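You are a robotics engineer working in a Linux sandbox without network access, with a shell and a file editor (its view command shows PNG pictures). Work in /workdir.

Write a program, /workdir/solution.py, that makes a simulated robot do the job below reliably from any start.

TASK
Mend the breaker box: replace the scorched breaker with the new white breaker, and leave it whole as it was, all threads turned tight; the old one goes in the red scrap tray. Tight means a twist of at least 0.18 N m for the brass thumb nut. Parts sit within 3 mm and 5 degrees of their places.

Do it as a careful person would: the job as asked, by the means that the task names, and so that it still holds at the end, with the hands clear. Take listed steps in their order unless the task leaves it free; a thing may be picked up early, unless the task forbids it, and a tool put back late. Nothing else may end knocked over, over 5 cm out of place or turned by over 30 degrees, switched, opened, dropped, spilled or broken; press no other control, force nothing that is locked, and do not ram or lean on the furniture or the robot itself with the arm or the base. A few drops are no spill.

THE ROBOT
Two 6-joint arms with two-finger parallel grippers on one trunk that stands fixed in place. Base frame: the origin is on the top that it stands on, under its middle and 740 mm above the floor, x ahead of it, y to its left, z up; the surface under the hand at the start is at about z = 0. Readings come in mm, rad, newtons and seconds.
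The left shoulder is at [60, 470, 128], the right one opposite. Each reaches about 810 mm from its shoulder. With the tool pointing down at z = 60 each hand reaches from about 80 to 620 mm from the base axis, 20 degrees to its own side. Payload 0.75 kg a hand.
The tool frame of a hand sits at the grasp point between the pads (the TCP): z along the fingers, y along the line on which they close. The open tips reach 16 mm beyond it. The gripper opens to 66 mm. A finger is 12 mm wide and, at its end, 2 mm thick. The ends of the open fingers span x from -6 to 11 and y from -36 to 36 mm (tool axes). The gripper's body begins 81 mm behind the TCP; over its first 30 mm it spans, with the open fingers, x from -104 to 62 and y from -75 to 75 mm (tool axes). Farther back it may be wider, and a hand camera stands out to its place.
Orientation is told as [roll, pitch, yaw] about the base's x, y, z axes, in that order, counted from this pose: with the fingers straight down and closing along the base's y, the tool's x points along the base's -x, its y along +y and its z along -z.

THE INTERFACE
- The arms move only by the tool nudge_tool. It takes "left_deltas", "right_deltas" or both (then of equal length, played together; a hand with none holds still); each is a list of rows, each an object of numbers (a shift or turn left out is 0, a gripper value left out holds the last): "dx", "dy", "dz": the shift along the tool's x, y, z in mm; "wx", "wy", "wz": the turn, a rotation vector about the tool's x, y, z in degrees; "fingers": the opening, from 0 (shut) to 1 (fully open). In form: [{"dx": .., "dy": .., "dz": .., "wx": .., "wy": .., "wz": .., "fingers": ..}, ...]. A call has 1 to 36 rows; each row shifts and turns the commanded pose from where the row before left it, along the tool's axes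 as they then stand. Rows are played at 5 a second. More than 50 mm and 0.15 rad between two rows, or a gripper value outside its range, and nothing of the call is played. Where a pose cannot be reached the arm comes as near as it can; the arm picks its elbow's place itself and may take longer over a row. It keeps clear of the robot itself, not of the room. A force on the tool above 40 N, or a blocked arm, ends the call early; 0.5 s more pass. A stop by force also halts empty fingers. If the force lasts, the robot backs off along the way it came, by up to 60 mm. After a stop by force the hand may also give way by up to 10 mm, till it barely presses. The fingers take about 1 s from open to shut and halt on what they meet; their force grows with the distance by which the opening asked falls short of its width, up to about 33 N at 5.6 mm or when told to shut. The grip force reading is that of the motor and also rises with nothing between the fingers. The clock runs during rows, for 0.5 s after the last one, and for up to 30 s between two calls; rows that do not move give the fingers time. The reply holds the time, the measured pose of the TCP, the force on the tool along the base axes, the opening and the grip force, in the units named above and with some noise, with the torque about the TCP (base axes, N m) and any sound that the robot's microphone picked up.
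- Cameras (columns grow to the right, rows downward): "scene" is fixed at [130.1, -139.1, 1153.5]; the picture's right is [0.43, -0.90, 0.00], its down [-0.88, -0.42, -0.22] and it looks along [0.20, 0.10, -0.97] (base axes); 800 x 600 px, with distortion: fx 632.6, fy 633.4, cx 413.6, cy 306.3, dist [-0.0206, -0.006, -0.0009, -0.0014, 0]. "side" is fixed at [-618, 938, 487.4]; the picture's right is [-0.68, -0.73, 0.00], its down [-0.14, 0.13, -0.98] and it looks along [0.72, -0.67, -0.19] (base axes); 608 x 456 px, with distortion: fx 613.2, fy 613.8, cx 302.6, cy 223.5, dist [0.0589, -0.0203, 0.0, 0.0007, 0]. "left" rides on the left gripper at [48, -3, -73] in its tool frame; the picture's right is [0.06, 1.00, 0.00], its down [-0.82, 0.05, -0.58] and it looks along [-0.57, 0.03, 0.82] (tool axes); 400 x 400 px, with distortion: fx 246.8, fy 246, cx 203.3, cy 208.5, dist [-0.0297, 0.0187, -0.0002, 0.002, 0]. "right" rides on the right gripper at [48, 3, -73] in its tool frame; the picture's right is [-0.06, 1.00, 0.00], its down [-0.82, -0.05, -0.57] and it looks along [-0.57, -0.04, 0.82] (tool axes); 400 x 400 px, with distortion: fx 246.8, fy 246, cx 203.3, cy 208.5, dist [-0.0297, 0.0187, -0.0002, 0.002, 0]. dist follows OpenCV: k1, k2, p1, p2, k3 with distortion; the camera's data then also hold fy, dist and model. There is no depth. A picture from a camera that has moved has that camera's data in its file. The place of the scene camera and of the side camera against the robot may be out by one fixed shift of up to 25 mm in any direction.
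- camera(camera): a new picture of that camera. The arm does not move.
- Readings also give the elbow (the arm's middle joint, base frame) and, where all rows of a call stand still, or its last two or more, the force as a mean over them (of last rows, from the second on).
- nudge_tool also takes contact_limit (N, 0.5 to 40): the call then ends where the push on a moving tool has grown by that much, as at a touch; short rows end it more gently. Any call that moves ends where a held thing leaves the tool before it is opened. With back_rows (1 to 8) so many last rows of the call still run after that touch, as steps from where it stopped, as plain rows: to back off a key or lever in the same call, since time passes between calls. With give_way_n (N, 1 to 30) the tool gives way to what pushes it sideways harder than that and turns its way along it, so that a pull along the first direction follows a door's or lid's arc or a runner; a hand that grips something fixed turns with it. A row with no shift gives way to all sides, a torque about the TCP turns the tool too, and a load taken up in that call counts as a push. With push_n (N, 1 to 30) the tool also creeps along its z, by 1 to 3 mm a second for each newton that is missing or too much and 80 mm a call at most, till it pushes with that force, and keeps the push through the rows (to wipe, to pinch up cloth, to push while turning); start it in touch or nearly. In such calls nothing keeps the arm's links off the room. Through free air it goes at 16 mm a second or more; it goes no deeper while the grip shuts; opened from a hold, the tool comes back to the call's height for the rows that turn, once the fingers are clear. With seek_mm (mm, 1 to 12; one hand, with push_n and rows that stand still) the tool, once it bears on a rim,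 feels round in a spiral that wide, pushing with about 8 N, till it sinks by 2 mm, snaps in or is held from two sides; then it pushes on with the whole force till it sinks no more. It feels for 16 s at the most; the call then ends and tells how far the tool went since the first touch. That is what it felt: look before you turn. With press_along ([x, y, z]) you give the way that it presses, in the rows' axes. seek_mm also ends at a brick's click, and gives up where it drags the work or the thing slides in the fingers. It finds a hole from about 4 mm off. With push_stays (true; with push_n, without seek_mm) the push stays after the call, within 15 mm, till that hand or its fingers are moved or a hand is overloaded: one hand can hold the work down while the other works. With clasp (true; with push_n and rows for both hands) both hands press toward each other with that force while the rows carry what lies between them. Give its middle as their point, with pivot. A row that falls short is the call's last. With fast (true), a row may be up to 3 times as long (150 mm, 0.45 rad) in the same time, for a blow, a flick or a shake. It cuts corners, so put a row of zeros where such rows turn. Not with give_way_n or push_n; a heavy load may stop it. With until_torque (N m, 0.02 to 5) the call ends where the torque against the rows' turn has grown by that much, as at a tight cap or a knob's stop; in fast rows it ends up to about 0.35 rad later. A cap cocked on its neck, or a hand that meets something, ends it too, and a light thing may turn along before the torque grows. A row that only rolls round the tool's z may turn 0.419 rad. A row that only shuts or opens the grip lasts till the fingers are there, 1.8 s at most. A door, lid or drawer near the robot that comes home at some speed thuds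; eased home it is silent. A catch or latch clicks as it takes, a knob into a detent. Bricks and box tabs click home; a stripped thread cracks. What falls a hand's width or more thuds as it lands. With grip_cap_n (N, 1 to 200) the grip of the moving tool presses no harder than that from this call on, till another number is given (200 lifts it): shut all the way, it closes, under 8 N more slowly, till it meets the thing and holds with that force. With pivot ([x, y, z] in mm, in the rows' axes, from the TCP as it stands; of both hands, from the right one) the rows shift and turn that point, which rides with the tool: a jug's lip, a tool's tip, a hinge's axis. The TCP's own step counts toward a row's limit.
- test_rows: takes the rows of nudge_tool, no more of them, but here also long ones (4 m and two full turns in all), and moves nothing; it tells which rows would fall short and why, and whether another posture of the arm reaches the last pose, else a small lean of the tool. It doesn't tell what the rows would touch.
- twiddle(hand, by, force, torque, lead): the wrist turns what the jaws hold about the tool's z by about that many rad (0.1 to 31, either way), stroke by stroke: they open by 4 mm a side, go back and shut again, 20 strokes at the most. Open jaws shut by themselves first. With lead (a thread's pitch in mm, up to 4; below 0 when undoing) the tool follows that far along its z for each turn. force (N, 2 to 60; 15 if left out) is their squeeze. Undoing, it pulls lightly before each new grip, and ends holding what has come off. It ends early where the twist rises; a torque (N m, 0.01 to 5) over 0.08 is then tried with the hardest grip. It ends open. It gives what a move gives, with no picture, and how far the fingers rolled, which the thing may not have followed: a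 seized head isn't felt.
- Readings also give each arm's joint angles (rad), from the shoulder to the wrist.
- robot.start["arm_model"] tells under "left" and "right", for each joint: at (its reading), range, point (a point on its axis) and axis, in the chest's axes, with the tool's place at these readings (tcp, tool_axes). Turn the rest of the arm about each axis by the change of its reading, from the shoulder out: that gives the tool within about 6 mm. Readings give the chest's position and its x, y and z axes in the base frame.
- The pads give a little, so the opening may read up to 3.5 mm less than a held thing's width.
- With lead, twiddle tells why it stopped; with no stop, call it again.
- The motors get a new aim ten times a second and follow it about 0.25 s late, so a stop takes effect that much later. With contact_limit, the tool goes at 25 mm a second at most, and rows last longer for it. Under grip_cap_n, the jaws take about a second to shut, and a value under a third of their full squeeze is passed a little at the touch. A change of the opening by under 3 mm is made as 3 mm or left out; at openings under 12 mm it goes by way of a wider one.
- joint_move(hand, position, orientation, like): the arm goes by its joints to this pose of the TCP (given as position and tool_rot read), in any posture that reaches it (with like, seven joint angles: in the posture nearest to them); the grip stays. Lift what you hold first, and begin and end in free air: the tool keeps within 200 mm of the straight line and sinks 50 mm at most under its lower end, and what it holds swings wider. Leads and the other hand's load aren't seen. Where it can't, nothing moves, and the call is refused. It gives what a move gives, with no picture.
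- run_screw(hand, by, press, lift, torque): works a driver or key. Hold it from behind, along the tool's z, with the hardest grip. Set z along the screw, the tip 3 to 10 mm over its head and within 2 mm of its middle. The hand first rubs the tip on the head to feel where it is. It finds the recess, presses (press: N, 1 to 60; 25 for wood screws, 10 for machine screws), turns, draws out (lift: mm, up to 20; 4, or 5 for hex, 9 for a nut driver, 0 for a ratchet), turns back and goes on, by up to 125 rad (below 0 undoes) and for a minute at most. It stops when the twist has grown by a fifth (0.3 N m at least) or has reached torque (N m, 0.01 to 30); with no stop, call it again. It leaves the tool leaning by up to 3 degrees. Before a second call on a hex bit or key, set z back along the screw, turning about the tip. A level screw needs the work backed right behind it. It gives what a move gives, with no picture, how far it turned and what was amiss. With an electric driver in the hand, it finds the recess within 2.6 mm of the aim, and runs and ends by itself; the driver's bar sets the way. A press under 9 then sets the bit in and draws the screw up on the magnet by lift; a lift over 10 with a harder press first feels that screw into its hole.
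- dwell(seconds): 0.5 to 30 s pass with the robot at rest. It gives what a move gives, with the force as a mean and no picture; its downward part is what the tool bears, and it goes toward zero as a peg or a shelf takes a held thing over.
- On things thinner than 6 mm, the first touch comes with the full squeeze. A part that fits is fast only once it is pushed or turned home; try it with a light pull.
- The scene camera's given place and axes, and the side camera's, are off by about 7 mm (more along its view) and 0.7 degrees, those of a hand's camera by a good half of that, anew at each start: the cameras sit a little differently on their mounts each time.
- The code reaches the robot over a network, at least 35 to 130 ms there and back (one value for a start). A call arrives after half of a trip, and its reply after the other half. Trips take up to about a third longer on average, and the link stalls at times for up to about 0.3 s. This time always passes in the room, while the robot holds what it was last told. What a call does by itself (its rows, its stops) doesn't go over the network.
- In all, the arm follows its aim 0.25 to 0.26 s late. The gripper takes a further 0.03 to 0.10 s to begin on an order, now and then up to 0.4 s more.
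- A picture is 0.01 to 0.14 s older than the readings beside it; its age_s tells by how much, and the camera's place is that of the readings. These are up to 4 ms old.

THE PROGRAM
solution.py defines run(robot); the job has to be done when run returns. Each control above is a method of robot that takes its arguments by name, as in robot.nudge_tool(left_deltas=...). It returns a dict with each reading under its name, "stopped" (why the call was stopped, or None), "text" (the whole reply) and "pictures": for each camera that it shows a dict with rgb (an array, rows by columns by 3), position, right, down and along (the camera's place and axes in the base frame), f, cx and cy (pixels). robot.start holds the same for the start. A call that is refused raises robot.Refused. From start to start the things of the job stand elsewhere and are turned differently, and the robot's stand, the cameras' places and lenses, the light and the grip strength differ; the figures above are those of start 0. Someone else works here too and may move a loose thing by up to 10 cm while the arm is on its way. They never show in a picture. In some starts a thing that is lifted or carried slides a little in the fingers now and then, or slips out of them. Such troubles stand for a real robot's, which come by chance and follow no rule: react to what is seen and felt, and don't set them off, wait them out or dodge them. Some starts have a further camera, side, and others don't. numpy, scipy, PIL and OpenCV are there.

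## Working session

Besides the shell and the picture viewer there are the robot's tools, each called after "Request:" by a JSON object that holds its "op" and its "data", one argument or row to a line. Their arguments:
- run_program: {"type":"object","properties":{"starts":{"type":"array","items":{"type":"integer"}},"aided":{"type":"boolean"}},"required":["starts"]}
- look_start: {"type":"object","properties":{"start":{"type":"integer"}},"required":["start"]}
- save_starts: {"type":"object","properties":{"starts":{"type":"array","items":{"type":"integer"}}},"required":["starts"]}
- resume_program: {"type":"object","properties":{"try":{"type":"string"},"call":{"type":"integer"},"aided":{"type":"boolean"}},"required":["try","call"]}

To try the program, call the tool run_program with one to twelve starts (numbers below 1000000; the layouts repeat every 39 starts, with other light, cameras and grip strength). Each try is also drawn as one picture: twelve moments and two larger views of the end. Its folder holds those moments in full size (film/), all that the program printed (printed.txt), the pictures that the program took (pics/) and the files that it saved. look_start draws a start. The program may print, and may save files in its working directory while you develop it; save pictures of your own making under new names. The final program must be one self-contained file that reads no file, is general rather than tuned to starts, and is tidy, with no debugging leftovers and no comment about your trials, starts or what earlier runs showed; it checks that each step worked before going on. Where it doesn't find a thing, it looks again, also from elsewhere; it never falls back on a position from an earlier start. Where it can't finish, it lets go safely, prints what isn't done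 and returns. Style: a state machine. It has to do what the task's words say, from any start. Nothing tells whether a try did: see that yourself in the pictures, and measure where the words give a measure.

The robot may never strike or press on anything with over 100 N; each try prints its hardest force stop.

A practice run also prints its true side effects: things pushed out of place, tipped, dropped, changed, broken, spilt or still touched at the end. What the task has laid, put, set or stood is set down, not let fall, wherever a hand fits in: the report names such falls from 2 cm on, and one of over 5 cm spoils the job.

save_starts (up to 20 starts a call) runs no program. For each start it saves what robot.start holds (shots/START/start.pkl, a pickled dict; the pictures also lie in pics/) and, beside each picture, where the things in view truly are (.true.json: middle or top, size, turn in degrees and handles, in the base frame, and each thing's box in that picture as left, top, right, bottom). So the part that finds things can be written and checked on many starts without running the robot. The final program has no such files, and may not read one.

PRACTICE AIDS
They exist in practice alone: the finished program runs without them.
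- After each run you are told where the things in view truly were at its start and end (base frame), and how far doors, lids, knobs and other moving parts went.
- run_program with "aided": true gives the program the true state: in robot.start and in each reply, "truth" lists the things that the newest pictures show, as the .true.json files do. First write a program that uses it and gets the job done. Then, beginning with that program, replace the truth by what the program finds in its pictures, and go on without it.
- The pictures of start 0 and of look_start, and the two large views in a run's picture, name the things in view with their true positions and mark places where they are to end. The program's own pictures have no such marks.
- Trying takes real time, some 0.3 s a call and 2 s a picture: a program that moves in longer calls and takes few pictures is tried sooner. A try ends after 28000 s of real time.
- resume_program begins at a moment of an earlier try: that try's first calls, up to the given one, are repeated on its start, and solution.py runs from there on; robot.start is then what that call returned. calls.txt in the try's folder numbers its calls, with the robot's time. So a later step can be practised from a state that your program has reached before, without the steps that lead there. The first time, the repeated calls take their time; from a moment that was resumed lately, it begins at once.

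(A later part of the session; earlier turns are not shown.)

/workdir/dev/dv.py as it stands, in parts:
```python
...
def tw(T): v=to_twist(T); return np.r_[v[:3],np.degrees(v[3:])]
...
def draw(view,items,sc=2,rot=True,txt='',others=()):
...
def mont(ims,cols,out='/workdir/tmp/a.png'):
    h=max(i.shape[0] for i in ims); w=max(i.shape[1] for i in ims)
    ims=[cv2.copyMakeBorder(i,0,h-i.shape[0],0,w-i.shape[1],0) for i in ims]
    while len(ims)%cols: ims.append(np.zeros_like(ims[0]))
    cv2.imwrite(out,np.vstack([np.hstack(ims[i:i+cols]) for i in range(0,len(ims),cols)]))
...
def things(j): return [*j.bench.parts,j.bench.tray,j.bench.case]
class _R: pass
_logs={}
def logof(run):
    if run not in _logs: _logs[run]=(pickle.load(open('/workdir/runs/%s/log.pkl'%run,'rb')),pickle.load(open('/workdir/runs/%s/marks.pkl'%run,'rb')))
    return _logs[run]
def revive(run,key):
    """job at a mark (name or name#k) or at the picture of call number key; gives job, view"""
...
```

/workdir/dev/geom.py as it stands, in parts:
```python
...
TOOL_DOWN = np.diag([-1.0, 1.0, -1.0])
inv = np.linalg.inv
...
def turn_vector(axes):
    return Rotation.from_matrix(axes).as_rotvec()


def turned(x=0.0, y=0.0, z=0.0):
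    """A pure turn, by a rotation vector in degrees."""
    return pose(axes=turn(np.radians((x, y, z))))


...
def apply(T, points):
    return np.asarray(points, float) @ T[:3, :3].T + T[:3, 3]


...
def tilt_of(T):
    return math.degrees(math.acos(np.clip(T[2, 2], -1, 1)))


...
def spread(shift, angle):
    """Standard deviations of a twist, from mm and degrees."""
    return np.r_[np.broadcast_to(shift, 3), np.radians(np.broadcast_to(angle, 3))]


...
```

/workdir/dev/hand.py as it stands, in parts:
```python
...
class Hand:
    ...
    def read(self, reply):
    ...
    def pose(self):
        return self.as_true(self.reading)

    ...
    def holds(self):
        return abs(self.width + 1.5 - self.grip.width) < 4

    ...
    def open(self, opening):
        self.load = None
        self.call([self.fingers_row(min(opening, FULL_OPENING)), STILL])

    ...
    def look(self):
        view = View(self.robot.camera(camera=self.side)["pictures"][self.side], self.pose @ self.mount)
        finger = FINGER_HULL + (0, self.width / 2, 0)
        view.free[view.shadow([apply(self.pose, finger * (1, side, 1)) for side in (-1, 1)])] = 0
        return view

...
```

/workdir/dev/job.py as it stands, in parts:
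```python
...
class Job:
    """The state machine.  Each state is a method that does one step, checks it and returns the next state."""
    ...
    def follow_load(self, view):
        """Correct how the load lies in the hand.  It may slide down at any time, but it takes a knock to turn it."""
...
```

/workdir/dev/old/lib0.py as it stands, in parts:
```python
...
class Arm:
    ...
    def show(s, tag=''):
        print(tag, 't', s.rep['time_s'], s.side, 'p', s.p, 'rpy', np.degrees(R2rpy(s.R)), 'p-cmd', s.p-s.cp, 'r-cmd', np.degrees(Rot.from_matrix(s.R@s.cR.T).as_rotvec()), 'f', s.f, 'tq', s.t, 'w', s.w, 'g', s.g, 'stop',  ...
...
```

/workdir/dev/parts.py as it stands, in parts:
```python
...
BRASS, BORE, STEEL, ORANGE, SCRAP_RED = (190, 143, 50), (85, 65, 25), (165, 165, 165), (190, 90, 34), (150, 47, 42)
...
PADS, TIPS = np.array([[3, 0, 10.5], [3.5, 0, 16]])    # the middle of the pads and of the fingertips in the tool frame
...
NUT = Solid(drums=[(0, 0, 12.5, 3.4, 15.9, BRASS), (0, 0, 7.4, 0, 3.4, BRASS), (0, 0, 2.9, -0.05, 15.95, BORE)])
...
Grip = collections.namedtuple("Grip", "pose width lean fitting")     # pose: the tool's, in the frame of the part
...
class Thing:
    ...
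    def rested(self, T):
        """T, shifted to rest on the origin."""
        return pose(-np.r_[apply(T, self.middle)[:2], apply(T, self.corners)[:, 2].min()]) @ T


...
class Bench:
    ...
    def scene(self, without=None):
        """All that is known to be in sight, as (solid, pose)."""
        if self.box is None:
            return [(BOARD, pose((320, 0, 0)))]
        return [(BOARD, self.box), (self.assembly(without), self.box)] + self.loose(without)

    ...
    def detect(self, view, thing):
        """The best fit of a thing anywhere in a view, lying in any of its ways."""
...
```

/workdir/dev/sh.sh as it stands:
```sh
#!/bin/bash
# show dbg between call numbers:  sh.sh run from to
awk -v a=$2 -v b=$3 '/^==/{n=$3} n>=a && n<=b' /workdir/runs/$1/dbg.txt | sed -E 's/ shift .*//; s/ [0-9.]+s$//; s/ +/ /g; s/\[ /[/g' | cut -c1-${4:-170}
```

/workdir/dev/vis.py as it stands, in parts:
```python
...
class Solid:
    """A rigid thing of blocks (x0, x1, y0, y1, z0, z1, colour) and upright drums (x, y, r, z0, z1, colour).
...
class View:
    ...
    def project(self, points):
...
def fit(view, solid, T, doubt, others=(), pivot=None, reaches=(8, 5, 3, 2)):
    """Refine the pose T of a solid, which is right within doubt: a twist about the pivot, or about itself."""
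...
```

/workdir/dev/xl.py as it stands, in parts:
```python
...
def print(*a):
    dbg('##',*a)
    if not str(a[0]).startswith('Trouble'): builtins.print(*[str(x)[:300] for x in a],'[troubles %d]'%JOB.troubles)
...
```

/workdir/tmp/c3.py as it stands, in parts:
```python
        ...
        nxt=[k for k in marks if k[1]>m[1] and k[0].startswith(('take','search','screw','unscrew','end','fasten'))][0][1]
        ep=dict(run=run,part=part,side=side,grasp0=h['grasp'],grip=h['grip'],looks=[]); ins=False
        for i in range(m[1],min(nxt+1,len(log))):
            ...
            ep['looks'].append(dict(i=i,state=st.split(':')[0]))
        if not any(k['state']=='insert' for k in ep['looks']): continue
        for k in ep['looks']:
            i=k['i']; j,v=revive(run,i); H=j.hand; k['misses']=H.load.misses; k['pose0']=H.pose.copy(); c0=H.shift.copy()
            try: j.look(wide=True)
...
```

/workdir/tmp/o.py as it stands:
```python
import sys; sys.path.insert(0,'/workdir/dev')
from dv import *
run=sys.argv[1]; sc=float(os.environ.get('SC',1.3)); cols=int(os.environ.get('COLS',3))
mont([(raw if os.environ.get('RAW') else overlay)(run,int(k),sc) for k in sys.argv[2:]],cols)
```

```bash
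cd /workdir; dev/sh.sh 022_start11 345 400 170 | grep -v '^ [0-9]* \(box\)' | head -34; echo;  dev/sh.sh 022_start12 360 412 170 | grep -v '^ [0-9]* \(box\)' | head -34; python3 - <<'E'
exec(open('/workdir/dev/dv.py').read())
for run in sorted(os.listdir('/workdir/runs')):
    if not run.startswith('022'): continue
    log,marks=logof(run); m=[m for m in marks if m[0] in('press_home:busbar','recover:busbar')][0]
    h=pickle.loads(m[2])[1]['right']; print(run,m[0],tw(inv(h['grasp'])@pose(PADS)@pose(axes=TOOL_DOWN))); _logs.clear()
E
```

```text
== take:busbar 346 t 532.4
 grip right lean -8 True open 53.0 tilt 1 yaw -1
 351 busbar 0.84 79 [0.1 -0.3 -0.2 -0.2 -0.1 0. ] tilt 6
 353 busbar 0.99 93 [0.1 0.2 -0.1 0.2 0.2 0.1] tilt 7
 357 busbar 0.98 82 [-1.4 -0.1 1.2 0.1 0.8 -0. ] tilt 7
== lift:busbar 359 t 549.6
 361 busbar 0.68 46 [0.3 0.5 0. -0.7 -0.9 -0.4] tilt 7
 true [([187.0, -2.0, 34.0], -90.0, 5)]
== insert:busbar 361 t 551.6
 364 busbar 0.99 67 [0.4 -0.4 -0.1 -0.3 -1.3 0.2] tilt 1
 366 busbar 0.54 37 [-0.3 1.5 2.2 -0.7 -4.1 -0.2] tilt 2
 371 busbar 0.90 61 [2.1 -1.8 -2.5 -0.4 -1.5 0.2] tilt 3
 375 busbar 0.66 45 [0.6 -0.2 -0.1 -0.3 -1.5 0.1] tilt 1
 377 busbar 0.74 32 [-2.1 1.2 1.9 -0.4 0.9 -1.2] tilt 2
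 sink False 9 [-0.6 0.1 13. 0.1 -0.3 0. ] [1.4 1.7 10.9 1.5 -1.1 0.2] [3.5 8.2 8.7]
 ! 392 {'the right tool went since the first touch': [-0.7, 0.0, -2.1]}
 push 6 {'seek_mm': 2} d [-0.9 0.1 -2.4] F [0.3 1.2 16.6] at [0.7 1.9 8.4 1.8 -1.6 0.5]
 sink False 1 [0.7 1.9 8.4 1.8 -1.6 0.5] [2.4 5.2 8.4 1.1 -0.9 0.1] [-5.9 -10.6 8.5]
## Trouble: the busbar does not go into its place.
 true [([354.0, -39.0, 84.0], -89.0, 3)]
== recover:busbar 394 t 600.3
 true [([354.0, -33.0, 105.0], -90.0, 4)]
== insert:busbar 396 t 603.4
 400 busbar 0.93 63 [2.4 -1.9 -1.1 -1.1 -1.8 1. ] tilt 2
 402 busbar 0.90 61 [-0.1 -0.1 0. 0.1 0.2 0.1] tilt 1
 settle 6 [0.7 -0.3 0.6 1.3 -1. -0.1]
 409 busbar 0.77 80 [3.2 0.3 3.3 0.4 -27.9 0.1] tilt 27
 settle 6 [-0.3 -0.6 2.9 0. 0. -0.3]
 416 busbar 0.94 64 [-4.4 -0.3 -1.3 -0.1 28. -0. ] tilt 28
 settle 8 [-0.3 0.5 -1.6 0.5 -0.4 0.4]
 425 busbar 0.76 50 [2.7 0.9 0.4 -0.4 -7.8 0.1] tilt 8
 settle 10 [0.8 -0.6 0.8 0.9 -0.6 0. ]
 sink True 3 [-0.8 0.5 12.2 -0.9 0.6 -0. ] [0.9 1.1 5.3 -0.7 0.1 -0. ] [1. 0.1 9.5]
 true [([350.0, -44.0, 75.0], -91.0, 5)]

== lift:busbar 374 t 581.2
 376 busbar 1.00 66 [-1.6 0.2 -0.1 -0.3 6.7 -0.3] tilt 21
 true [([185.0, -5.0, 29.0], -90.0, 20)]
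== insert:busbar 376 t 583.2
 379 busbar 0.98 65 [-2.5 -0.3 0.4 0.2 5.3 0.3] tilt 1
 381 busbar 0.84 56 [-2.4 -0.2 0.5 0.4 5.5 0.2] tilt 0
 385 busbar 0.60 43 [-2.2 -2.3 -2.8 1.3 12.6 0.4] tilt 7
 389 busbar 0.62 42 [-0.3 -0.5 -1.9 0.6 1. -0.4] tilt 12
 settle 6 [-0.3 0.1 -0.6 -0.2 -0.4 0.2]
 396 busbar 0.53 19 [-1.2 -1.5 -2.8 0.2 8.6 -0.9] tilt 8
 settle 10 [-0.6 -0.8 -2.9 0.7 -0.5 0.3]
 sink False 1 [0.6 0.8 15.9 -0.7 0.5 -0.3] [1.3 0.7 15.5 -0.6 0.5 -0.2] [2.2 5. 23.1]
 ! 408 {'the right tool went since the first touch': [-0.5, -0.2, 0.1]}
 push 6 {'seek_mm': 2} d [-0.5 -0.3 0.1] F [1. -0.7 7.4] at [0.1 -0.4 15.7 -1.7 1.4 -1.2]
 sink False 1 [0.1 -0.4 15.7 -1.7 1.4 -1.2] [-0.1 0.8 15.6 -0. 0.2 0.8] [5.9 9.5 8.6]
## Trouble: the busbar does not go into its place.
 true [([343.0, -38.0, 101.0], -89.0, 7)]
== recover:busbar 410 t 633.1
 true [([339.0, -37.0, 125.0], -89.0, 7)]
== insert:busbar 412 t 636.1
 416 busbar 0.62 44 [-7. 1.8 3.1 0.7 15.4 0. ] tilt 16
 418 busbar 0.99 66 [-0.3 2.2 2.8 -0.3 -8.8 -0.3] tilt 9
 423 busbar 0.85 57 [-0.2 0. -0.1 -0. 0.5 -0. ] tilt 1
 429 busbar 0.90 27 [-0.1 0.1 0.2 -0.3 -0.2 -0.2] tilt 1
 settle 7 [-0.1 0.3 0.2 0.2 0. -0.2]
 437 busbar 0.60 38 [-0.1 -0. 0.2 -0.1 -0.3 -0. ] tilt 0
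 sink True 2 [0.4 -0.4 13.1 0.1 -0.3 0. ] [-0.5 -0.9 1.8 0.2 -0.1 -0.3] [-2.2 -4.6 0.6]
 true [([349.0, -46.0, 73.0], -90.0, 1)]
022_start11 recover:busbar [ 5.5 -1.4 20.1  0.4 -8.5  1.1]
022_start12 recover:busbar [-1.1  4.  29.1 -1.5 -8.9 -0.5]
022_start17 press_home:busbar [ 4.4 -0.5 21.6 -1.1 -5.2 -0.3]
022_start18 press_home:busbar [ 4.9 -1.  20.9 -0.2 -6.3 -0.5]
022_start19 press_home:busbar [ 3.7 -0.4 20.6  0.1 -7.1  0. ]
022_start2 press_home:busbar [ 3.3 -0.9 23.8  1.1 -7.   0.6]
022_start20 press_home:busbar [ -0.1  -0.3  24.7   0.6 -21.8   0.2]
022_start21 press_home:busbar [ 3.9 -0.9 22.9  0.3 -2.9 -0.5]
022_start22 press_home:busbar [ 3.8 -1.  25.1  0.5 -3.6  0.1]
022_start23 press_home:busbar [ 4.  -1.1 21.  -0.3 -8.2  0.1]
022_start38 press_home:busbar [ 4.5 -0.5 21.6 -0.4 -6.1 -0.1]
022_start9 press_home:busbar [ 4.8 -0.3 23.8 -0.  -4.9 -0.4]
```

```bash
cd /workdir; python3 - <<'E'
s=open('tmp/c3.py').read()
s=s.replace("i=k['i']; j,v=revive(run,i); H=j.hand;","i=k['i']; j,v=revive(run,i); H=j.hand; H.upright=H.grasp[:3,2] if H.upright is None else H.upright; k['pic']=log[i]['rep']['pictures'][side]; k['snap']=log[i]['snap'];")
s=s.replace("ep=dict(run=run,","ep=dict(run=run,start={k:v for k,v in {**marks[0][3],**log[0]['rep']}.items() if k not in('pictures','truth')},")
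s=s.replace("        if not any(k['state']=='insert' for k in ep['looks']): continue\n","        if not ep['looks']: continue\n")
open('tmp/c3.py','w').write(s)
E
cd runs; R=($(ls -d 021* 022*)); cd ..; time (OMP_NUM_THREADS=1 python3 tmp/c3.py ${R[@]:0:12} &  OMP_NUM_THREADS=1 python3 tmp/c3.py ${R[@]:12} ; wait) 2>&1 | tail -30 | tr '\n' ' '; du -sh tmp
```

```text
Still running in the background as job /tmp/bash_jobs.1000/dc72ac4ed7d3 (pid 7247).
```

```bash
cd /workdir; cat /tmp/bash_jobs.1000/dc72ac4ed7d3/stdout; echo; dev/sh.sh 022_start17 530 600 200 | grep -v '^ [0-9]* \(box\)'; dev/sh.sh 022_start17 779 822 200 | grep -v '^ [0-9]* \(box\)' | tail -22; RAW=1 SC=1.2 COLS=4 python3 tmp/o.py 022_start17 $(grep detect runs/022_start17/dbg.txt | awk '$1>545{print $1}' | head -3) 799
```

```text
021_start10 11 022_start11 11 021_start11 8 022_start12 10 022_start17 10 022_start18 10 022_start19 10 022_start2 10 021_start12 10 021_start13 7 021_start14 7 021_start15 11 022_start20 10 021_start16 7 022_start21 10 021_start33 11 021_start35 10 022_start22 14 022_start23 10 021_start38 9 022_start38 10 021_start8 7 021_start9 7 022_start9 8 563M	tmp

== lift:right 540 t 805.9
 542 left thumb nut 0.67 40 [-1.1 0.2 1.4 0.3 -2.7 0.1]
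 true [([323.0, 106.0, 20.0], -42.0, 0), ([320.0, -195.0, 41.0], 13.0, 1)]
== insert:right 542 t 807.9
 ! 543 {'stopped': 'stopped in row 5 (right hand): the held thing left the tool; the commanded pose is now the measured one', 'stopped in row 5 (right hand)': 'the held thing left the tool; the comman
## Trouble: the right hand was stopped: stopped in row 5 (right hand): the held thing left the tool; the commanded pose is now the measured one.
 true [([323.0, 106.0, 20.0], -42.0, 0), ([318.0, -199.0, 22.0], 37.0, 44)]
== recover:right 543 t 811.1
 true [([323.0, 106.0, 20.0], -42.0, 0), ([318.0, -199.0, 22.0], 37.0, 44)]
== search:right 545 t 813.7
 548 left thumb nut 0.06 5 [-0.1 0.1 0.8 -0.2 -0. 0. ]
 548 detect right thumb nut 0.60 54 (array([321.2, -204.5, 22.4]), -161, 89) [([323.0, 106.0, 20.0], -42.0, 0), ([318.0, -199.0, 22.0], 37.0, 44)]
 551 left thumb nut 0.21 12 [-2.8 1.5 9. -1.2 -1.3 -0.3]
 551 detect right thumb nut 0.58 45 (array([316.9, -204.5, 23.8]), -18, 85) [([323.0, 106.0, 20.0], -42.0, 0), ([318.0, -199.0, 22.0], 37.0, 44)]
 556 left thumb nut 0.00 0 [0. 0. 0. 0. 0. 0.]
 556 detect right thumb nut 0.70 51 (array([320.9, -204.5, 24.5]), 13, 15) [([323.0, 106.0, 20.0], -42.0, 0), ([318.0, -199.0, 22.0], 37.0, 44)]
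 559 left thumb nut 0.12 7 [0.3 -0.2 -1.5 0.2 0.2 -0. ]
 559 detect right thumb nut 0.65 49 (array([320.8, -205.5, 21.9]), 0, 12) [([323.0, 106.0, 20.0], -42.0, 0), ([318.0, -199.0, 22.0], 37.0, 44)]
 562 left thumb nut 0.00 0 [0. 0. 0. 0. 0. 0.]
 562 detect right thumb nut 0.00 0 (array([310.9, -207.1, 23.7]), -10, 41) [([323.0, 106.0, 20.0], -42.0, 0), ([318.0, -199.0, 22.0], 37.0, 44)]
 565 left thumb nut 0.06 5 [-0. -0.1 -1.4 0.1 0. 0. ]
 565 detect right thumb nut 0.69 59 (array([316.6, -205.5, 24.3]), -21, 80) [([323.0, 106.0, 20.0], -42.0, 0), ([318.0, -199.0, 22.0], 37.0, 44)]
 568 left thumb nut 0.03 2 [0. 0. 0.4 -0. 0. 0. ]
 568 detect right thumb nut 0.53 41 (array([321.2, -205.5, 21.1]), 0, 8) [([323.0, 106.0, 20.0], -42.0, 0), ([318.0, -199.0, 22.0], 37.0, 44)]
 571 left thumb nut 0.00 0 [0. 0. 0. 0. 0. 0.]
 571 detect right thumb nut 0.47 41 (array([325.2, -206.8, 20.9]), -68, 172) [([323.0, 106.0, 20.0], -42.0, 0), ([318.0, -199.0, 22.0], 37.0, 44)]
 575 left thumb nut 0.25 13 [-0.2 0.1 -6.1 -0.2 -0.1 -0. ]
 575 detect right thumb nut 0.08 10 (array([62.7, 31. , 55.6]), -154, 88) [([323.0, 106.0, 20.0], -42.0, 0), ([318.0, -199.0, 22.0], 37.0, 44)]
 578 left thumb nut 0.00 0 [0. 0. 0. 0. 0. 0.]
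 578 detect right thumb nut 0.00 0 (array([310.9, -207.1, 23.7]), -10, 41) [([323.0, 106.0, 20.0], -42.0, 0), ([318.0, -199.0, 22.0], 37.0, 44)]
 582 left thumb nut 0.00 0 [0. 0. 0. 0. 0. 0.]
 582 detect right thumb nut 0.26 19 (array([345.2, -277.9, 72. ]), -93, 88) [([323.0, 106.0, 20.0], -42.0, 0), ([318.0, -199.0, 22.0], 37.0, 44)]
 585 left thumb nut 0.00 0 [0. 0. 0. 0. 0. 0.]
 585 detect right thumb nut 0.23 21 (array([333.2, -105. , 98.5]), -83, 91) [([323.0, 106.0, 20.0], -42.0, 0), ([318.0, -199.0, 22.0], 37.0, 44)]
 589 left thumb nut 0.00 0 [0. 0. 0. 0. 0. 0.]
 589 detect right thumb nut 0.32 26 (array([322.2, 102.6, 33.4]), 0, 1) [([323.0, 106.0, 20.0], -42.0, 0), ([318.0, -199.0, 22.0], 37.0, 44)]
 592 left thumb nut 0.00 0 [0. 0. 0. 0. 0. 0.]
 592 detect right thumb nut 0.00 0 (array([310.9, -207.1, 23.7]), -10, 41) [([323.0, 106.0, 20.0], -42.0, 0), ([318.0, -199.0, 22.0], 37.0, 44)]
## Trouble: the right thumb nut was not found.
 true [([323.0, 106.0, 20.0], -42.0, 0), ([318.0, -199.0, 22.0], 37.0, 44)]
== recover:right 592 t 923.1
 true [([323.0, 106.0, 20.0], -42.0, 0), ([318.0, -199.0, 22.0], 37.0, 44)]
== search:right 594 t 926.2
 598 left thumb nut 0.00 0 [0. 0. 0. 0. 0. 0.]
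 598 detect right thumb nut 0.64 47 (array([320.9, -205.8, 22.4]), 0, 8) [([323.0, 106.0, 20.0], -42.0, 0), ([318.0, -199.0, 22.0], 37.0, 44)]
 601 left thumb nut 0.04 2 [-0. -0.1 -1.4 0.1 -0.1 -0. ]
 601 detect right thumb nut 0.62 50 (array([316.7, -205.3, 23.6]), -13, 86) [([323.0, 106.0, 20.0], -42.0, 0), ([318.0, -199.0, 22.0], 37.0, 44)]
 606 left thumb nut 0.00 0 [0. 0. 0. 0. 0. 0.]
 606 detect right thumb nut 0.65 48 (array([321.1, -205.7, 23.9]), 0, 6) [([323.0, 106.0, 20.0], -42.0, 0), ([318.0, -199.0, 22.0], 37.0, 44)]
 609 left thumb nut 0.04 2 [0. -0.1 -1.2 0.1 0. 0. ]
 609 detect right thumb nut 0.68 54 (array([316.5, -205.5, 26.6]), -16, 85) [([323.0, 106.0, 20.0], -42.0, 0), ([318.0, -199.0, 22.0], 37.0, 44)]
 612 left thumb nut 0.00 0 [0. 0. 0. 0. 0. 0.]
 612 detect right thumb nut 0.00 0 (array([310.9, -207.1, 23.7]), -10, 41) [([323.0, 106.0, 20.0], -42.0, 0), ([318.0, -199.0, 22.0], 37.0, 44)]
 615 left thumb nut 0.04 3 [0. -0.1 -0.7 0.1 0. 0. ]
 615 detect right thumb nut 0.64 60 (array([319.4, -203.4, 17.8]), 8, 41) [([323.0, 106.0, 20.0], -42.0, 0), ([318.0, -199.0, 22.0], 37.0, 44)]
 618 left thumb nut 0.05 3 [-0. -0. -0.2 0. -0. -0. ]
 618 detect right thumb nut 0.63 46 (array([320.8, -205.8, 23.1]), 0, 11) [([323.0, 106.0, 20.0], -42.0, 0), ([318.0, -199.0, 22.0], 37.0, 44)]
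 621 left thumb nut 0.00 0 [0. 0. 0. 0. 0. 0.]
 621 detect right thumb nut 0.52 42 (array([319.3, -206.5, 23.1]), -8, 42) [([323.0, 106.0, 20.0], -42.0, 0), ([318.0, -199.0, 22.0], 37.0, 44)]
 625 left thumb nut 0.24 13 [-0.1 0.2 -5.6 -0.4 -0. -0. ]
 625 detect right thumb nut 0.09 11 (array([63.2, 33.6, 53.6]), -131, 89) [([323.0, 106.0, 20.0], -42.0, 0), ([318.0, -199.0, 22.0], 37.0, 44)]
 628 left thumb nut 0.00 0 [0. 0. 0. 0. 0. 0.]
 628 detect right thumb nut 0.00 0 (array([310.9, -207.1, 23.7]), -10, 41) [([323.0, 106.0, 20.0], -42.0, 0), ([318.0, -199.0, 22.0], 37.0, 44)]
 632 left thumb nut 0.00 0 [0. 0. 0. 0. 0. 0.]
 632 detect right thumb nut 0.27 21 (array([340.9, -278.7, 73.4]), -79, 90) [([323.0, 106.0, 20.0], -42.0, 0), ([318.0, -199.0, 22.0], 37.0, 44)]
 635 left thumb nut 0.00 0 [0. 0. 0. 0. 0. 0.]
 635 detect right thumb nut 0.27 22 (array([331.2, -100.6, 96.2]), 0, 3) [([323.0, 106.0, 20.0], -42.0, 0), ([318.0, -199.0, 22.0], 37.0, 44)]
 639 left thumb nut 0.00 0 [0. 0. 0. 0. 0. 0.]
 639 detect right thumb nut 0.51 32 (array([317. , 106.7, 32.6]), -1, 3) [([323.0, 106.0, 20.0], -42.0, 0), ([318.0, -199.0, 22.0], 37.0, 44)]
 642 left thumb nut 0.00 0 [0. 0. 0. 0. 0. 0.]
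 642 detect right thumb nut 0.32 31 (array([532.1, 221.2, 51.8]), -147, 88) [([323.0, 106.0, 20.0], -42.0, 0), ([318.0, -199.0, 22.0], 37.0, 44)]
## Trouble: the right thumb nut was not found.
 true [([323.0, 106.0, 20.0], -42.0, 0), ([318.0, -199.0, 22.0], 37.0, 44)]
== recover:right 804 t 1442.2
 true [([323.0, 106.0, 20.0], -42.0, 0), ([318.0, -199.0, 22.0], 37.0, 44)]
== search:right 807 t 1447.0
 810 left thumb nut 0.01 1 [0. 0. 0.5 -0. 0. 0. ]
 810 detect right thumb nut 0.78 71 (array([319.5, -205.1, 18.5]), -8, 44) [([323.0, 106.0, 20.0], -42.0, 0), ([318.0, -199.0, 22.0], 37.0, 44)]
 813 left thumb nut 0.20 13 [0.1 0.3 11.4 -0.2 -0.1 0.1]
 813 detect right thumb nut 0.77 65 (array([319.6, -205.1, 18.2]), -7, 45) [([323.0, 106.0, 20.0], -42.0, 0), ([318.0, -199.0, 22.0], 37.0, 44)]
 true [([323.0, 106.0, 20.0], -42.0, 0), ([318.0, -199.0, 22.0], 37.0, 44)]
== take:right 813 t 1460.0
## Trouble: the right thumb nut cannot be gripped as it lies.
== recover:right 813 t 1460.0
 true [([323.0, 106.0, 20.0], -42.0, 0), ([318.0, -199.0, 22.0], 37.0, 44)]
== search:right 815 t 1469.2
 818 left thumb nut 0.00 0 [0. 0. 0.1 -0. 0. 0. ]
 818 detect right thumb nut 0.73 61 (array([319.4, -205.1, 18.2]), -27, 45) [([323.0, 106.0, 20.0], -42.0, 0), ([318.0, -199.0, 22.0], 37.0, 44)]
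 821 left thumb nut 0.23 13 [-1.1 1.2 10.2 -1. -0.5 -0.1]
 821 detect right thumb nut 0.79 66 (array([319.7, -205.2, 18.2]), -20, 45) [([323.0, 106.0, 20.0], -42.0, 0), ([318.0, -199.0, 22.0], 37.0, 44)]
 true [([323.0, 106.0, 20.0], -42.0, 0), ([318.0, -199.0, 22.0], 37.0, 44)]
== take:right 821 t 1478.5
## Trouble: the right thumb nut cannot be gripped as it lies.
== recover:right 821 t 1478.5
 true [([323.0, 106.0, 20.0], -42.0, 0), ([318.0, -199.0, 22.0], 37.0, 44)]Traceback (most recent call last):
  File "/workdir/tmp/o.py", line 4, in <module>
    mont([(raw if os.environ.get('RAW') else overlay)(run,int(k),sc) for k in sys.argv[2:]],cols)
          ~~~~~~~~~~~~~~~~~~~~~~~~~~~~~~~~~~~~~~~~~~~^^^^^^^^^^^^^^^
  File "/workdir/dev/dv.py", line 58, in raw
    log,marks=logof(run); p=list(log[key-marks[0][1]]['rep']['pictures'].values())[0]
                            ~~~~~~~~~~~~~~~~~~~~~~~~~~~~~~~~~~~~~~~~~~~~~~~~~~~~~~^^^
IndexError: list index out of range
```

View /workdir/tmp/a.png

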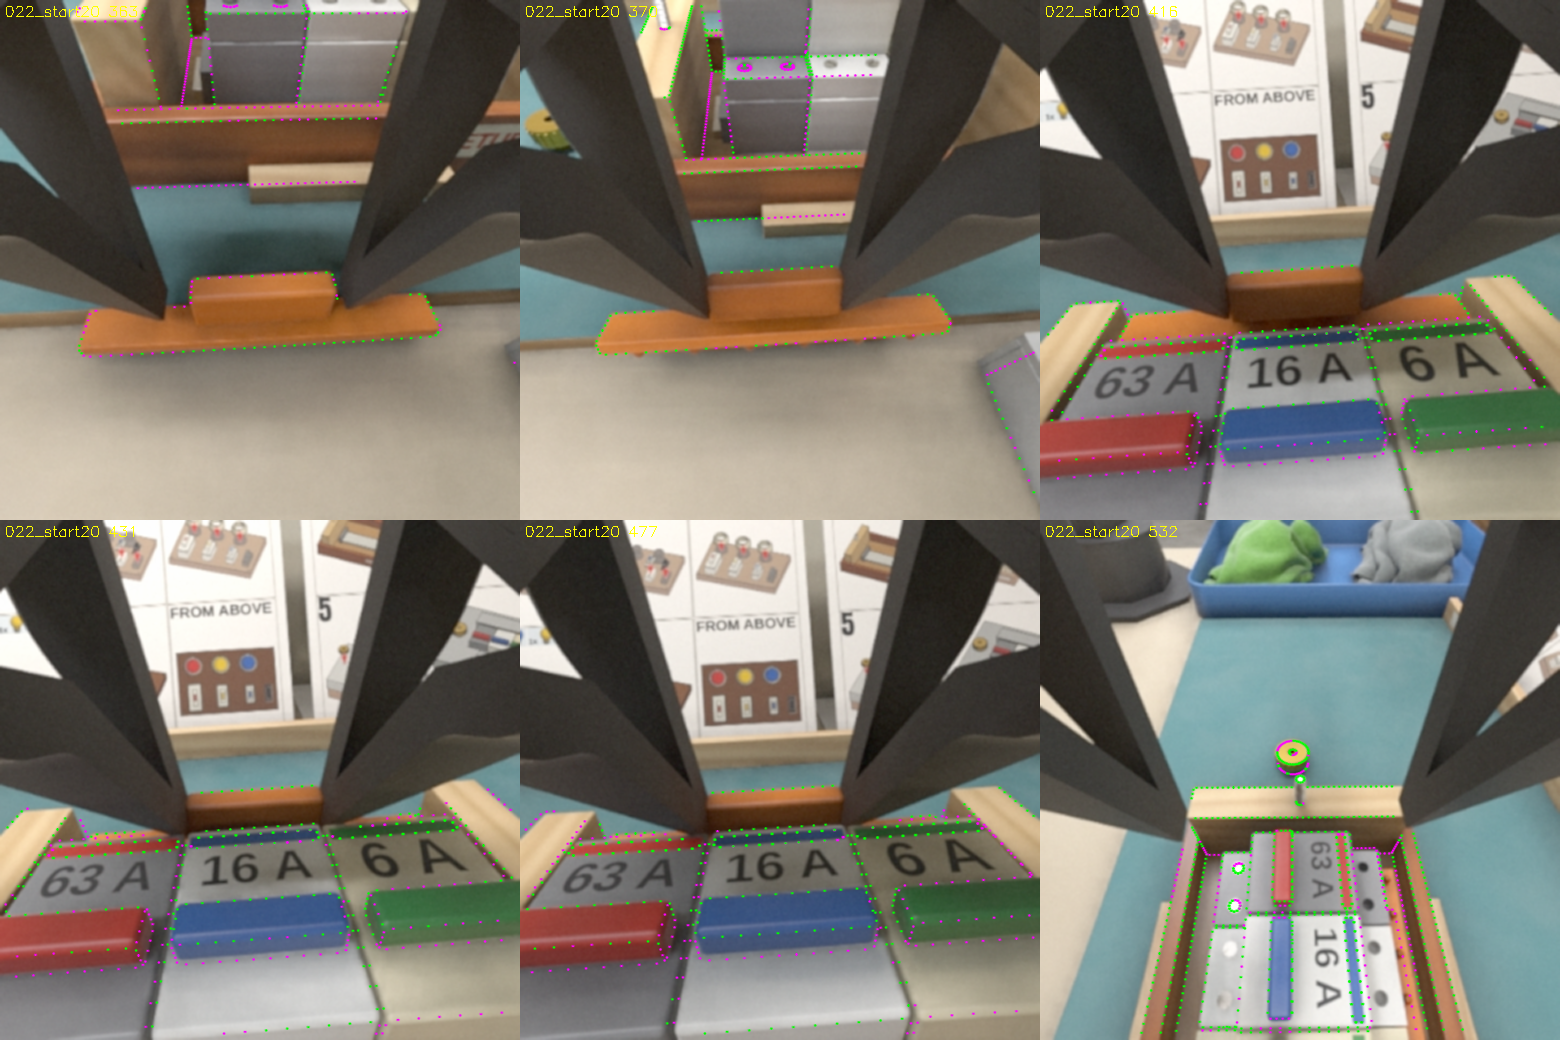

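```bash
cd /workdir; python3 - <<'E'
exec(open('/workdir/dev/dv.py').read())
run='022_start17'; ims=[]
for k in (548,551,615,810,813,821):
    j,v=revive(run,k); v=j.look(wide=True)
    p=v.project([(318,-201,21)])[0]; im=draw(v,[],8,rot=False); c=(p*8).astype(int)
    ims.append(cv2.rotate(im[c[1]-220:c[1]+220,c[0]-220:c[0]+220],cv2.ROTATE_180)); print(k,j.hand.pose[:3,3],j.hand.shift,np.degrees(turn_vector(j.hand.tilt)))
mont(ims,3)
print([x for x in logof(run)[0][813]['rep']['truth'] if 'nut' in x['name']])
E
```

```text
548 [ 299.2 -218.1  167.8] [ 1.  -4.4 -1.1] [ 0.3 -0.5 -2.9]
551 [ 311.5 -213.9  134.1] [ 0.7 -4.2 -1.7] [ 0.3 -0.7 -2.8]
615 [ 282.  -228.3  157.7] [ 1.  -4.5 -0.5] [ 0.4 -0.4 -2.9]
810 [ 296.8 -223.1  163.8] [ 1.  -4.4 -0.7] [ 0.3 -0.5 -2.9]
813 [ 311.4 -212.7  141.2] [ 0.7 -4.3 -1.3] [ 0.4 -0.5 -2.8]
821 [ 312.1 -214.2  140.7] [ 0.7 -4.4 -1.3] [ 0.4 -0.6 -2.8]
[{'name': 'brass thumb nut', 'centre': [323.0, 106.0, 20.0], 'size': [26.0, 25.0, 16.0], 'yaw': -42.0, 'tilt': 0, 'foot_top_z': [12.0, 28.0]}, {'name': 'brass thumb nut', 'centre': [318.0, -199.0, 22.0], 'size': [26.0, 25.0, 16.0], 'yaw': 37.0, 'tilt': 44, 'foot_top_z': [5.0, 40.0]}]
```

View /workdir/tmp/a.png

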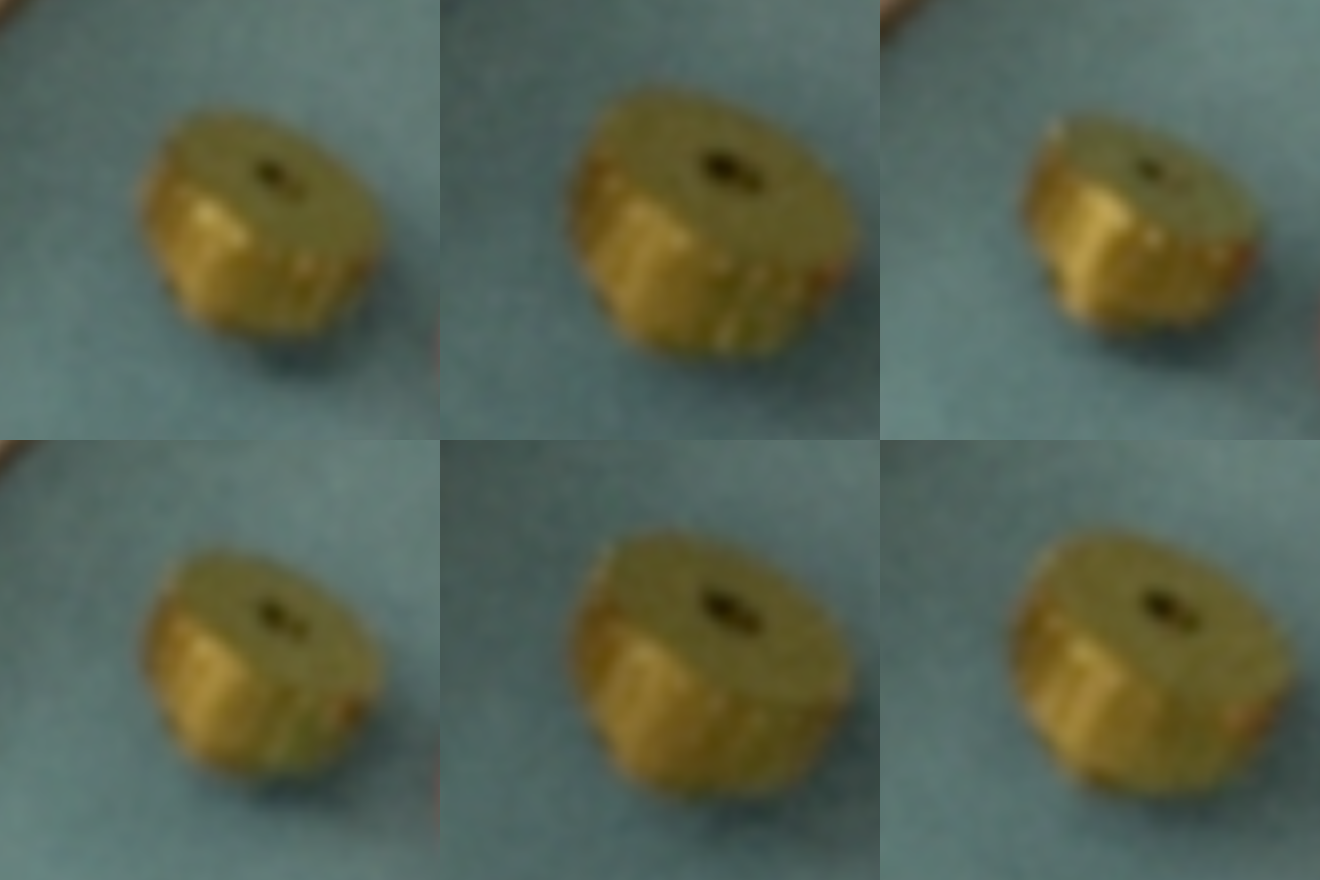

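```bash
cd /workdir; python3 - <<'E'
exec(open('/workdir/dev/dv.py').read())
run='022_start17'; V=[]
for k in (548,551,615,810,813,821):
    j,v=revive(run,k); v=j.look(wide=True); V.append((j,v))
j,v=V[4]; nut=j.bench.nuts[1]; nut.lyings=[nut.rested(turned(0,44))]; nut.last_seen=None
F=[]
for j,v in V:
    n=j.bench.nuts[1]; n.lyings=nut.lyings; n.last_seen=None; f=j.bench.detect(v,n); F.append(f); print('%.2f %d'%(f.share,f.count),apply(f.pose,n.middle),round(tilt_of(f.pose)),f.pose[:2,2]*10)
for h,rc,r,top in ((3.4,7.4,12.5,15.9),(5,7,12.5,15.9),(6,6,12.5,15.9),(6,6,12.2,16),(4,7,12.2,16),(5,6,12.2,16)):
    S=Solid(drums=[(0,0,r,h,top,BRASS),(0,0,rc,0,h,BRASS),(0,0,2.9,-0.05,top+.05,BORE)])
    out=[fit(v,S,f.pose,spread(3,5),j.bench.scene(j.bench.nuts[1]),None,(4,3,2,2)) for (j,v),f in zip(V,F)]
    print(h,rc,r,' '.join('%.2f/%d/%.0f/%.1f'%(f.share,f.count,tilt_of(f.pose),apply(f.pose,(0,0,8))[2]) for f in out))
ims=[]
for (j,v),f in zip(V,F):
    p=v.project([(318,-201,21)])[0]; im=draw(v,[(NUT,f.pose)],6,rot=False); c=(p*6).astype(int)
    ims.append(cv2.rotate(im[c[1]-150:c[1]+150,c[0]-150:c[0]+150],cv2.ROTATE_180))
mont(ims,3)
E
```

```text
0.80 72 [ 319.3 -205.2   18.6] 45 [7.  0.7]
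0.69 57 [ 318.5 -205.8   22.3] 45 [7.  0.8]
0.68 67 [ 318.5 -206.2   21.6] 45 [7.  0.8]
0.80 74 [ 319.5 -205.1   18.3] 44 [7.  0.7]
0.77 64 [ 319.8 -205.    17.7] 44 [6.9 0.9]
0.78 65 [ 319.6 -205.2   18.2] 45 [6.9 1.1]
3.4 7.4 12.5 0.79/70/45/17.9 0.70/58/45/21.9 0.67/66/45/21.7 0.79/71/44/17.9 0.75/62/44/17.3 0.78/65/44/17.6
5 7 12.5 0.82/80/45/17.5 0.75/72/45/20.3 0.80/80/45/20.5 0.89/87/44/17.4 0.92/89/44/17.4 0.94/90/45/16.9
6 6 12.5 0.93/92/45/19.7 0.91/88/45/22.2 0.80/81/45/22.5 0.92/92/45/19.5 0.92/89/45/19.8 0.94/92/44/19.1
6 6 12.2 0.91/89/44/20.3 0.89/86/44/23.0 0.85/85/45/22.4 0.89/89/44/21.0 0.93/91/44/21.2 0.96/93/44/20.6
4 7 12.2 0.76/71/43/18.9 0.71/65/44/21.5 0.70/69/45/21.7 0.83/80/43/18.8 0.82/75/43/18.9 0.82/75/44/19.6
5 6 12.2 0.80/78/44/19.3 0.71/68/44/23.7 0.82/82/45/21.2 0.88/88/44/19.6 0.84/80/44/18.7 0.85/82/44/18.1
```

View /workdir/tmp/a.png

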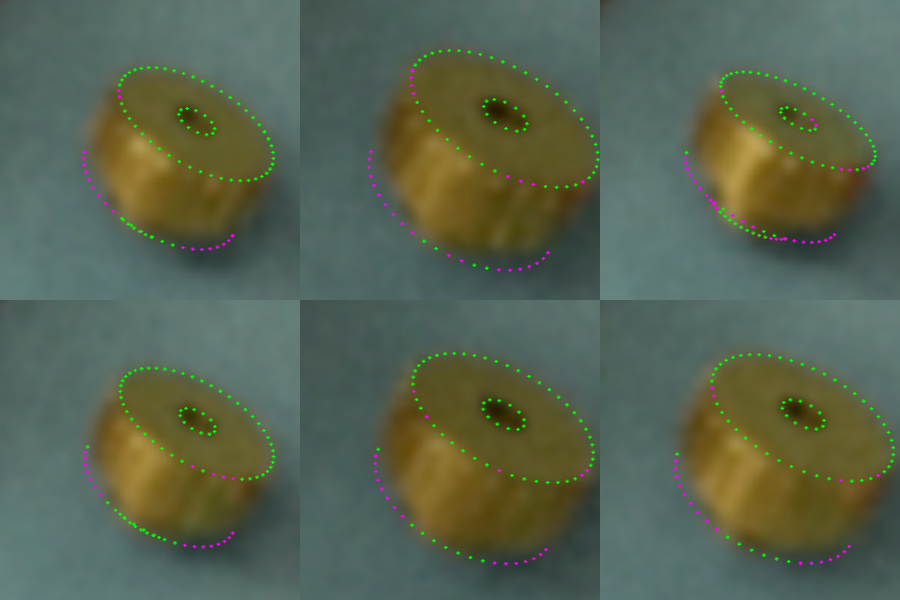

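```bash
cd /workdir; for f in vis hand parts job xl; do cp dev/$f.py dev/old/${f}_022.py; done
cat > tmp/h.py <<'E'
# replay held episodes with the present follow_load:  h.py parts(comma) [verbose] ; VAR=file to patch
import os; os.environ['OMP_NUM_THREADS']='1'; os.environ['OPENBLAS_NUM_THREADS']='1'
exec(open('/workdir/dev/dv.py').read())
cv2.setNumThreads(1)
if os.environ.get('VAR'): exec(open(os.environ['VAR']).read())
import multiprocessing as mp
def job_at(ep,k):
    r=_R(); r.start=ep['start']; j=Job(r); th,hs,d,side,part=pickle.loads(k['snap']); by={t.name:t for t in things(j)}
    for n,a in th.items(): by[n].__dict__.update(a)
    for s,H in j.hands.items(): H.__dict__.update(hs[s]); H.load=by.get(H.load); H.grip=H.grip and Grip(*H.grip)
    j.hand=j.hands[side]; j.part=by.get(part); r.camera=lambda camera:{'pictures':{side:k['pic']}}
    return j
def play(ep,show=None):
    out=[]; keep=None; misses=0; t0=time.process_time()
    for k in ep['looks']:
        j=job_at(ep,k); H=j.hand
        if not H.holds(): break
        if keep is None: H.grip=Grip(*ep['grip']); H.grasp=ep['grasp0']; H.upright=H.grasp[:3,2]; H.jolted=True; H.share=0
        else: H.__dict__.update(keep)
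        if k['misses']>max(misses,1): H.jolted=True
        misses=k['misses']
        v=H.look()
        if not os.environ.get('OLD'): j.follow_load(v)
        else: H.grasp=k['grasp']
        keep={a:getattr(H,a) for a in('grasp','upright','jolted','share','grip')}
        if show is not None: show.append(draw(v,H.carried,1.2,txt='%s %d'%(ep['run'],k['i']),others=j.bench.scene()))
        e=None if k['true'] is None else np.r_[apply(H.grasp,H.load.middle)-k['true'],tilt_of(k['pose']@H.grasp)-k['tilt']]
        out.append((k['i'],k['state'],misses,e,tw(pose(-PADS)@H.grasp@H.grip.pose@pose(PADS)),getattr(j,'note','')))
    return ep['run'],ep['part'],out,time.process_time()-t0
def episodes(names):
    return [e for f in sorted(glob.glob('/workdir/tmp/eps_*.pkl')) for e in pickle.load(open(f,'rb')) if any(n in e['part'] for n in names) and any(k['true'] is not None for k in e['looks'])]
if __name__=='__main__':
    eps=episodes(sys.argv[1].split(',')); res=mp.Pool(2).map(play,eps,1); pickle.dump(res,open('/workdir/tmp/res.pkl','wb'))
    for name in sorted({r[1].split()[-1] for r in res}):
        E=np.array([o[3] for r in res if r[1].endswith(name) for o in r[2] if o[3] is not None]); 
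        print(name,len(E),'mean',E.mean(0),'sd',E.std(0),'>2:',(np.abs(E[:,:3])>2).sum(0),'>3.5:',(np.abs(E)>3.5).sum(0),'cpu/look %.2f'%(sum(r[3] for r in res if r[1].endswith(name))/sum(len(r[2]) for r in res if r[1].endswith(name))))
    if len(sys.argv)>2:
        for run,part,out,_ in res:
            bad=[o for o in out if o[3] is not None and (np.abs(o[3])>(2.5,2.5,3,4)).any()]
            if bad: print(run[:3],run[9:],part.split()[0],' '.join('%d%s(%.0f %.0f %.0f|%.0f)'%(o[0],'*'*(o[2]>1),*o[3]) for o in bad[:7]))
E
OLD=1 python3 tmp/h.py cover,busbar,nut,new v
```

```text
breaker 162 mean [-0.4  0.   0.3 -0. ] sd [0.5 0.4 0.4 0.4] >2: [1 0 0] >3.5: [0 0 0 0] cpu/look 0.26
busbar 205 mean [0.  0.4 0.3 0. ] sd [0.8 1.2 1.6 3.3] >2: [ 7 12 17] >3.5: [ 2  2  8 10] cpu/look 0.25
cover 145 mean [-0.3  0.1 -0.1 -0.1] sd [2.  0.6 1.3 0.9] >2: [28  1 13] >3.5: [13  0  5  1] cpu/look 0.26
nut 154 mean [-1.  -0.1  1.8 -1.6] sd [0.8 0.7 0.8 1.6] >2: [12  0 64] >3.5: [ 0  0  3 15] cpu/look 0.25
021 10 left 722(-1 0 2|-4)
021 11 cover 727(-1 0 2|-5)
021 12 busbar 419(1 -0 0|-17)
021 12 busbar 606*(-3 -10 13|-4) 616*(-2 -1 6|-26)
021 14 busbar 385(-3 -3 6|8)
021 15 busbar 355(-2 2 4|3)
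021 15 left 672(0 -1 1|-5) 675(-0 -1 1|-7) 686(-1 -1 1|-7) 701(-1 0 1|-5)
021 33 left 778(-0 0 1|-5) 781(-1 0 1|-7) 786(-0 0 0|-7) 791(-0 -0 1|-8)
022 11 busbar 409*(2 1 -2|25) 425*(-2 1 -0|7)
022 12 busbar 385(-1 -2 4|7) 389(-5 -3 6|4) 396(-4 -4 6|-3) 416*(-2 -2 4|9)
022 12 cover 467(5 -0 3|0)
022 12 left 704(-2 1 3|-0) 712(-2 0 4|0)
022 17 cover 490(0 1 4|1)
022 18 left 634(-1 1 4|0) 639(-2 1 4|-1) 643(-1 0 3|-2) 652(-1 1 3|-1)
022 19 new 295(3 0 -1|-0)
022 20 cover 736*(1 1 -4|-1)
022 21 left 702(-2 1 3|-4) 707(-2 0 3|-3)
022 22 cover 565(0 0 -3|2) 591*(3 0 -2|-1)
022 22 right 655(-3 -1 1|0)
022 22 left 938(-2 1 3|-0) 953(-3 0 2|-0)
022 23 left 673(-1 -1 3|-1)
022 38 left 681(-1 -0 3|-2)
022 9 cover 443(-3 2 4|1) 447(-7 2 7|-2) 452(-6 1 5|-1) 472*(-9 0 -0|3) 474*(-8 1 -0|-1) 477*(-6 0 -0|-3) 482*(-6 1 2|-2)
```

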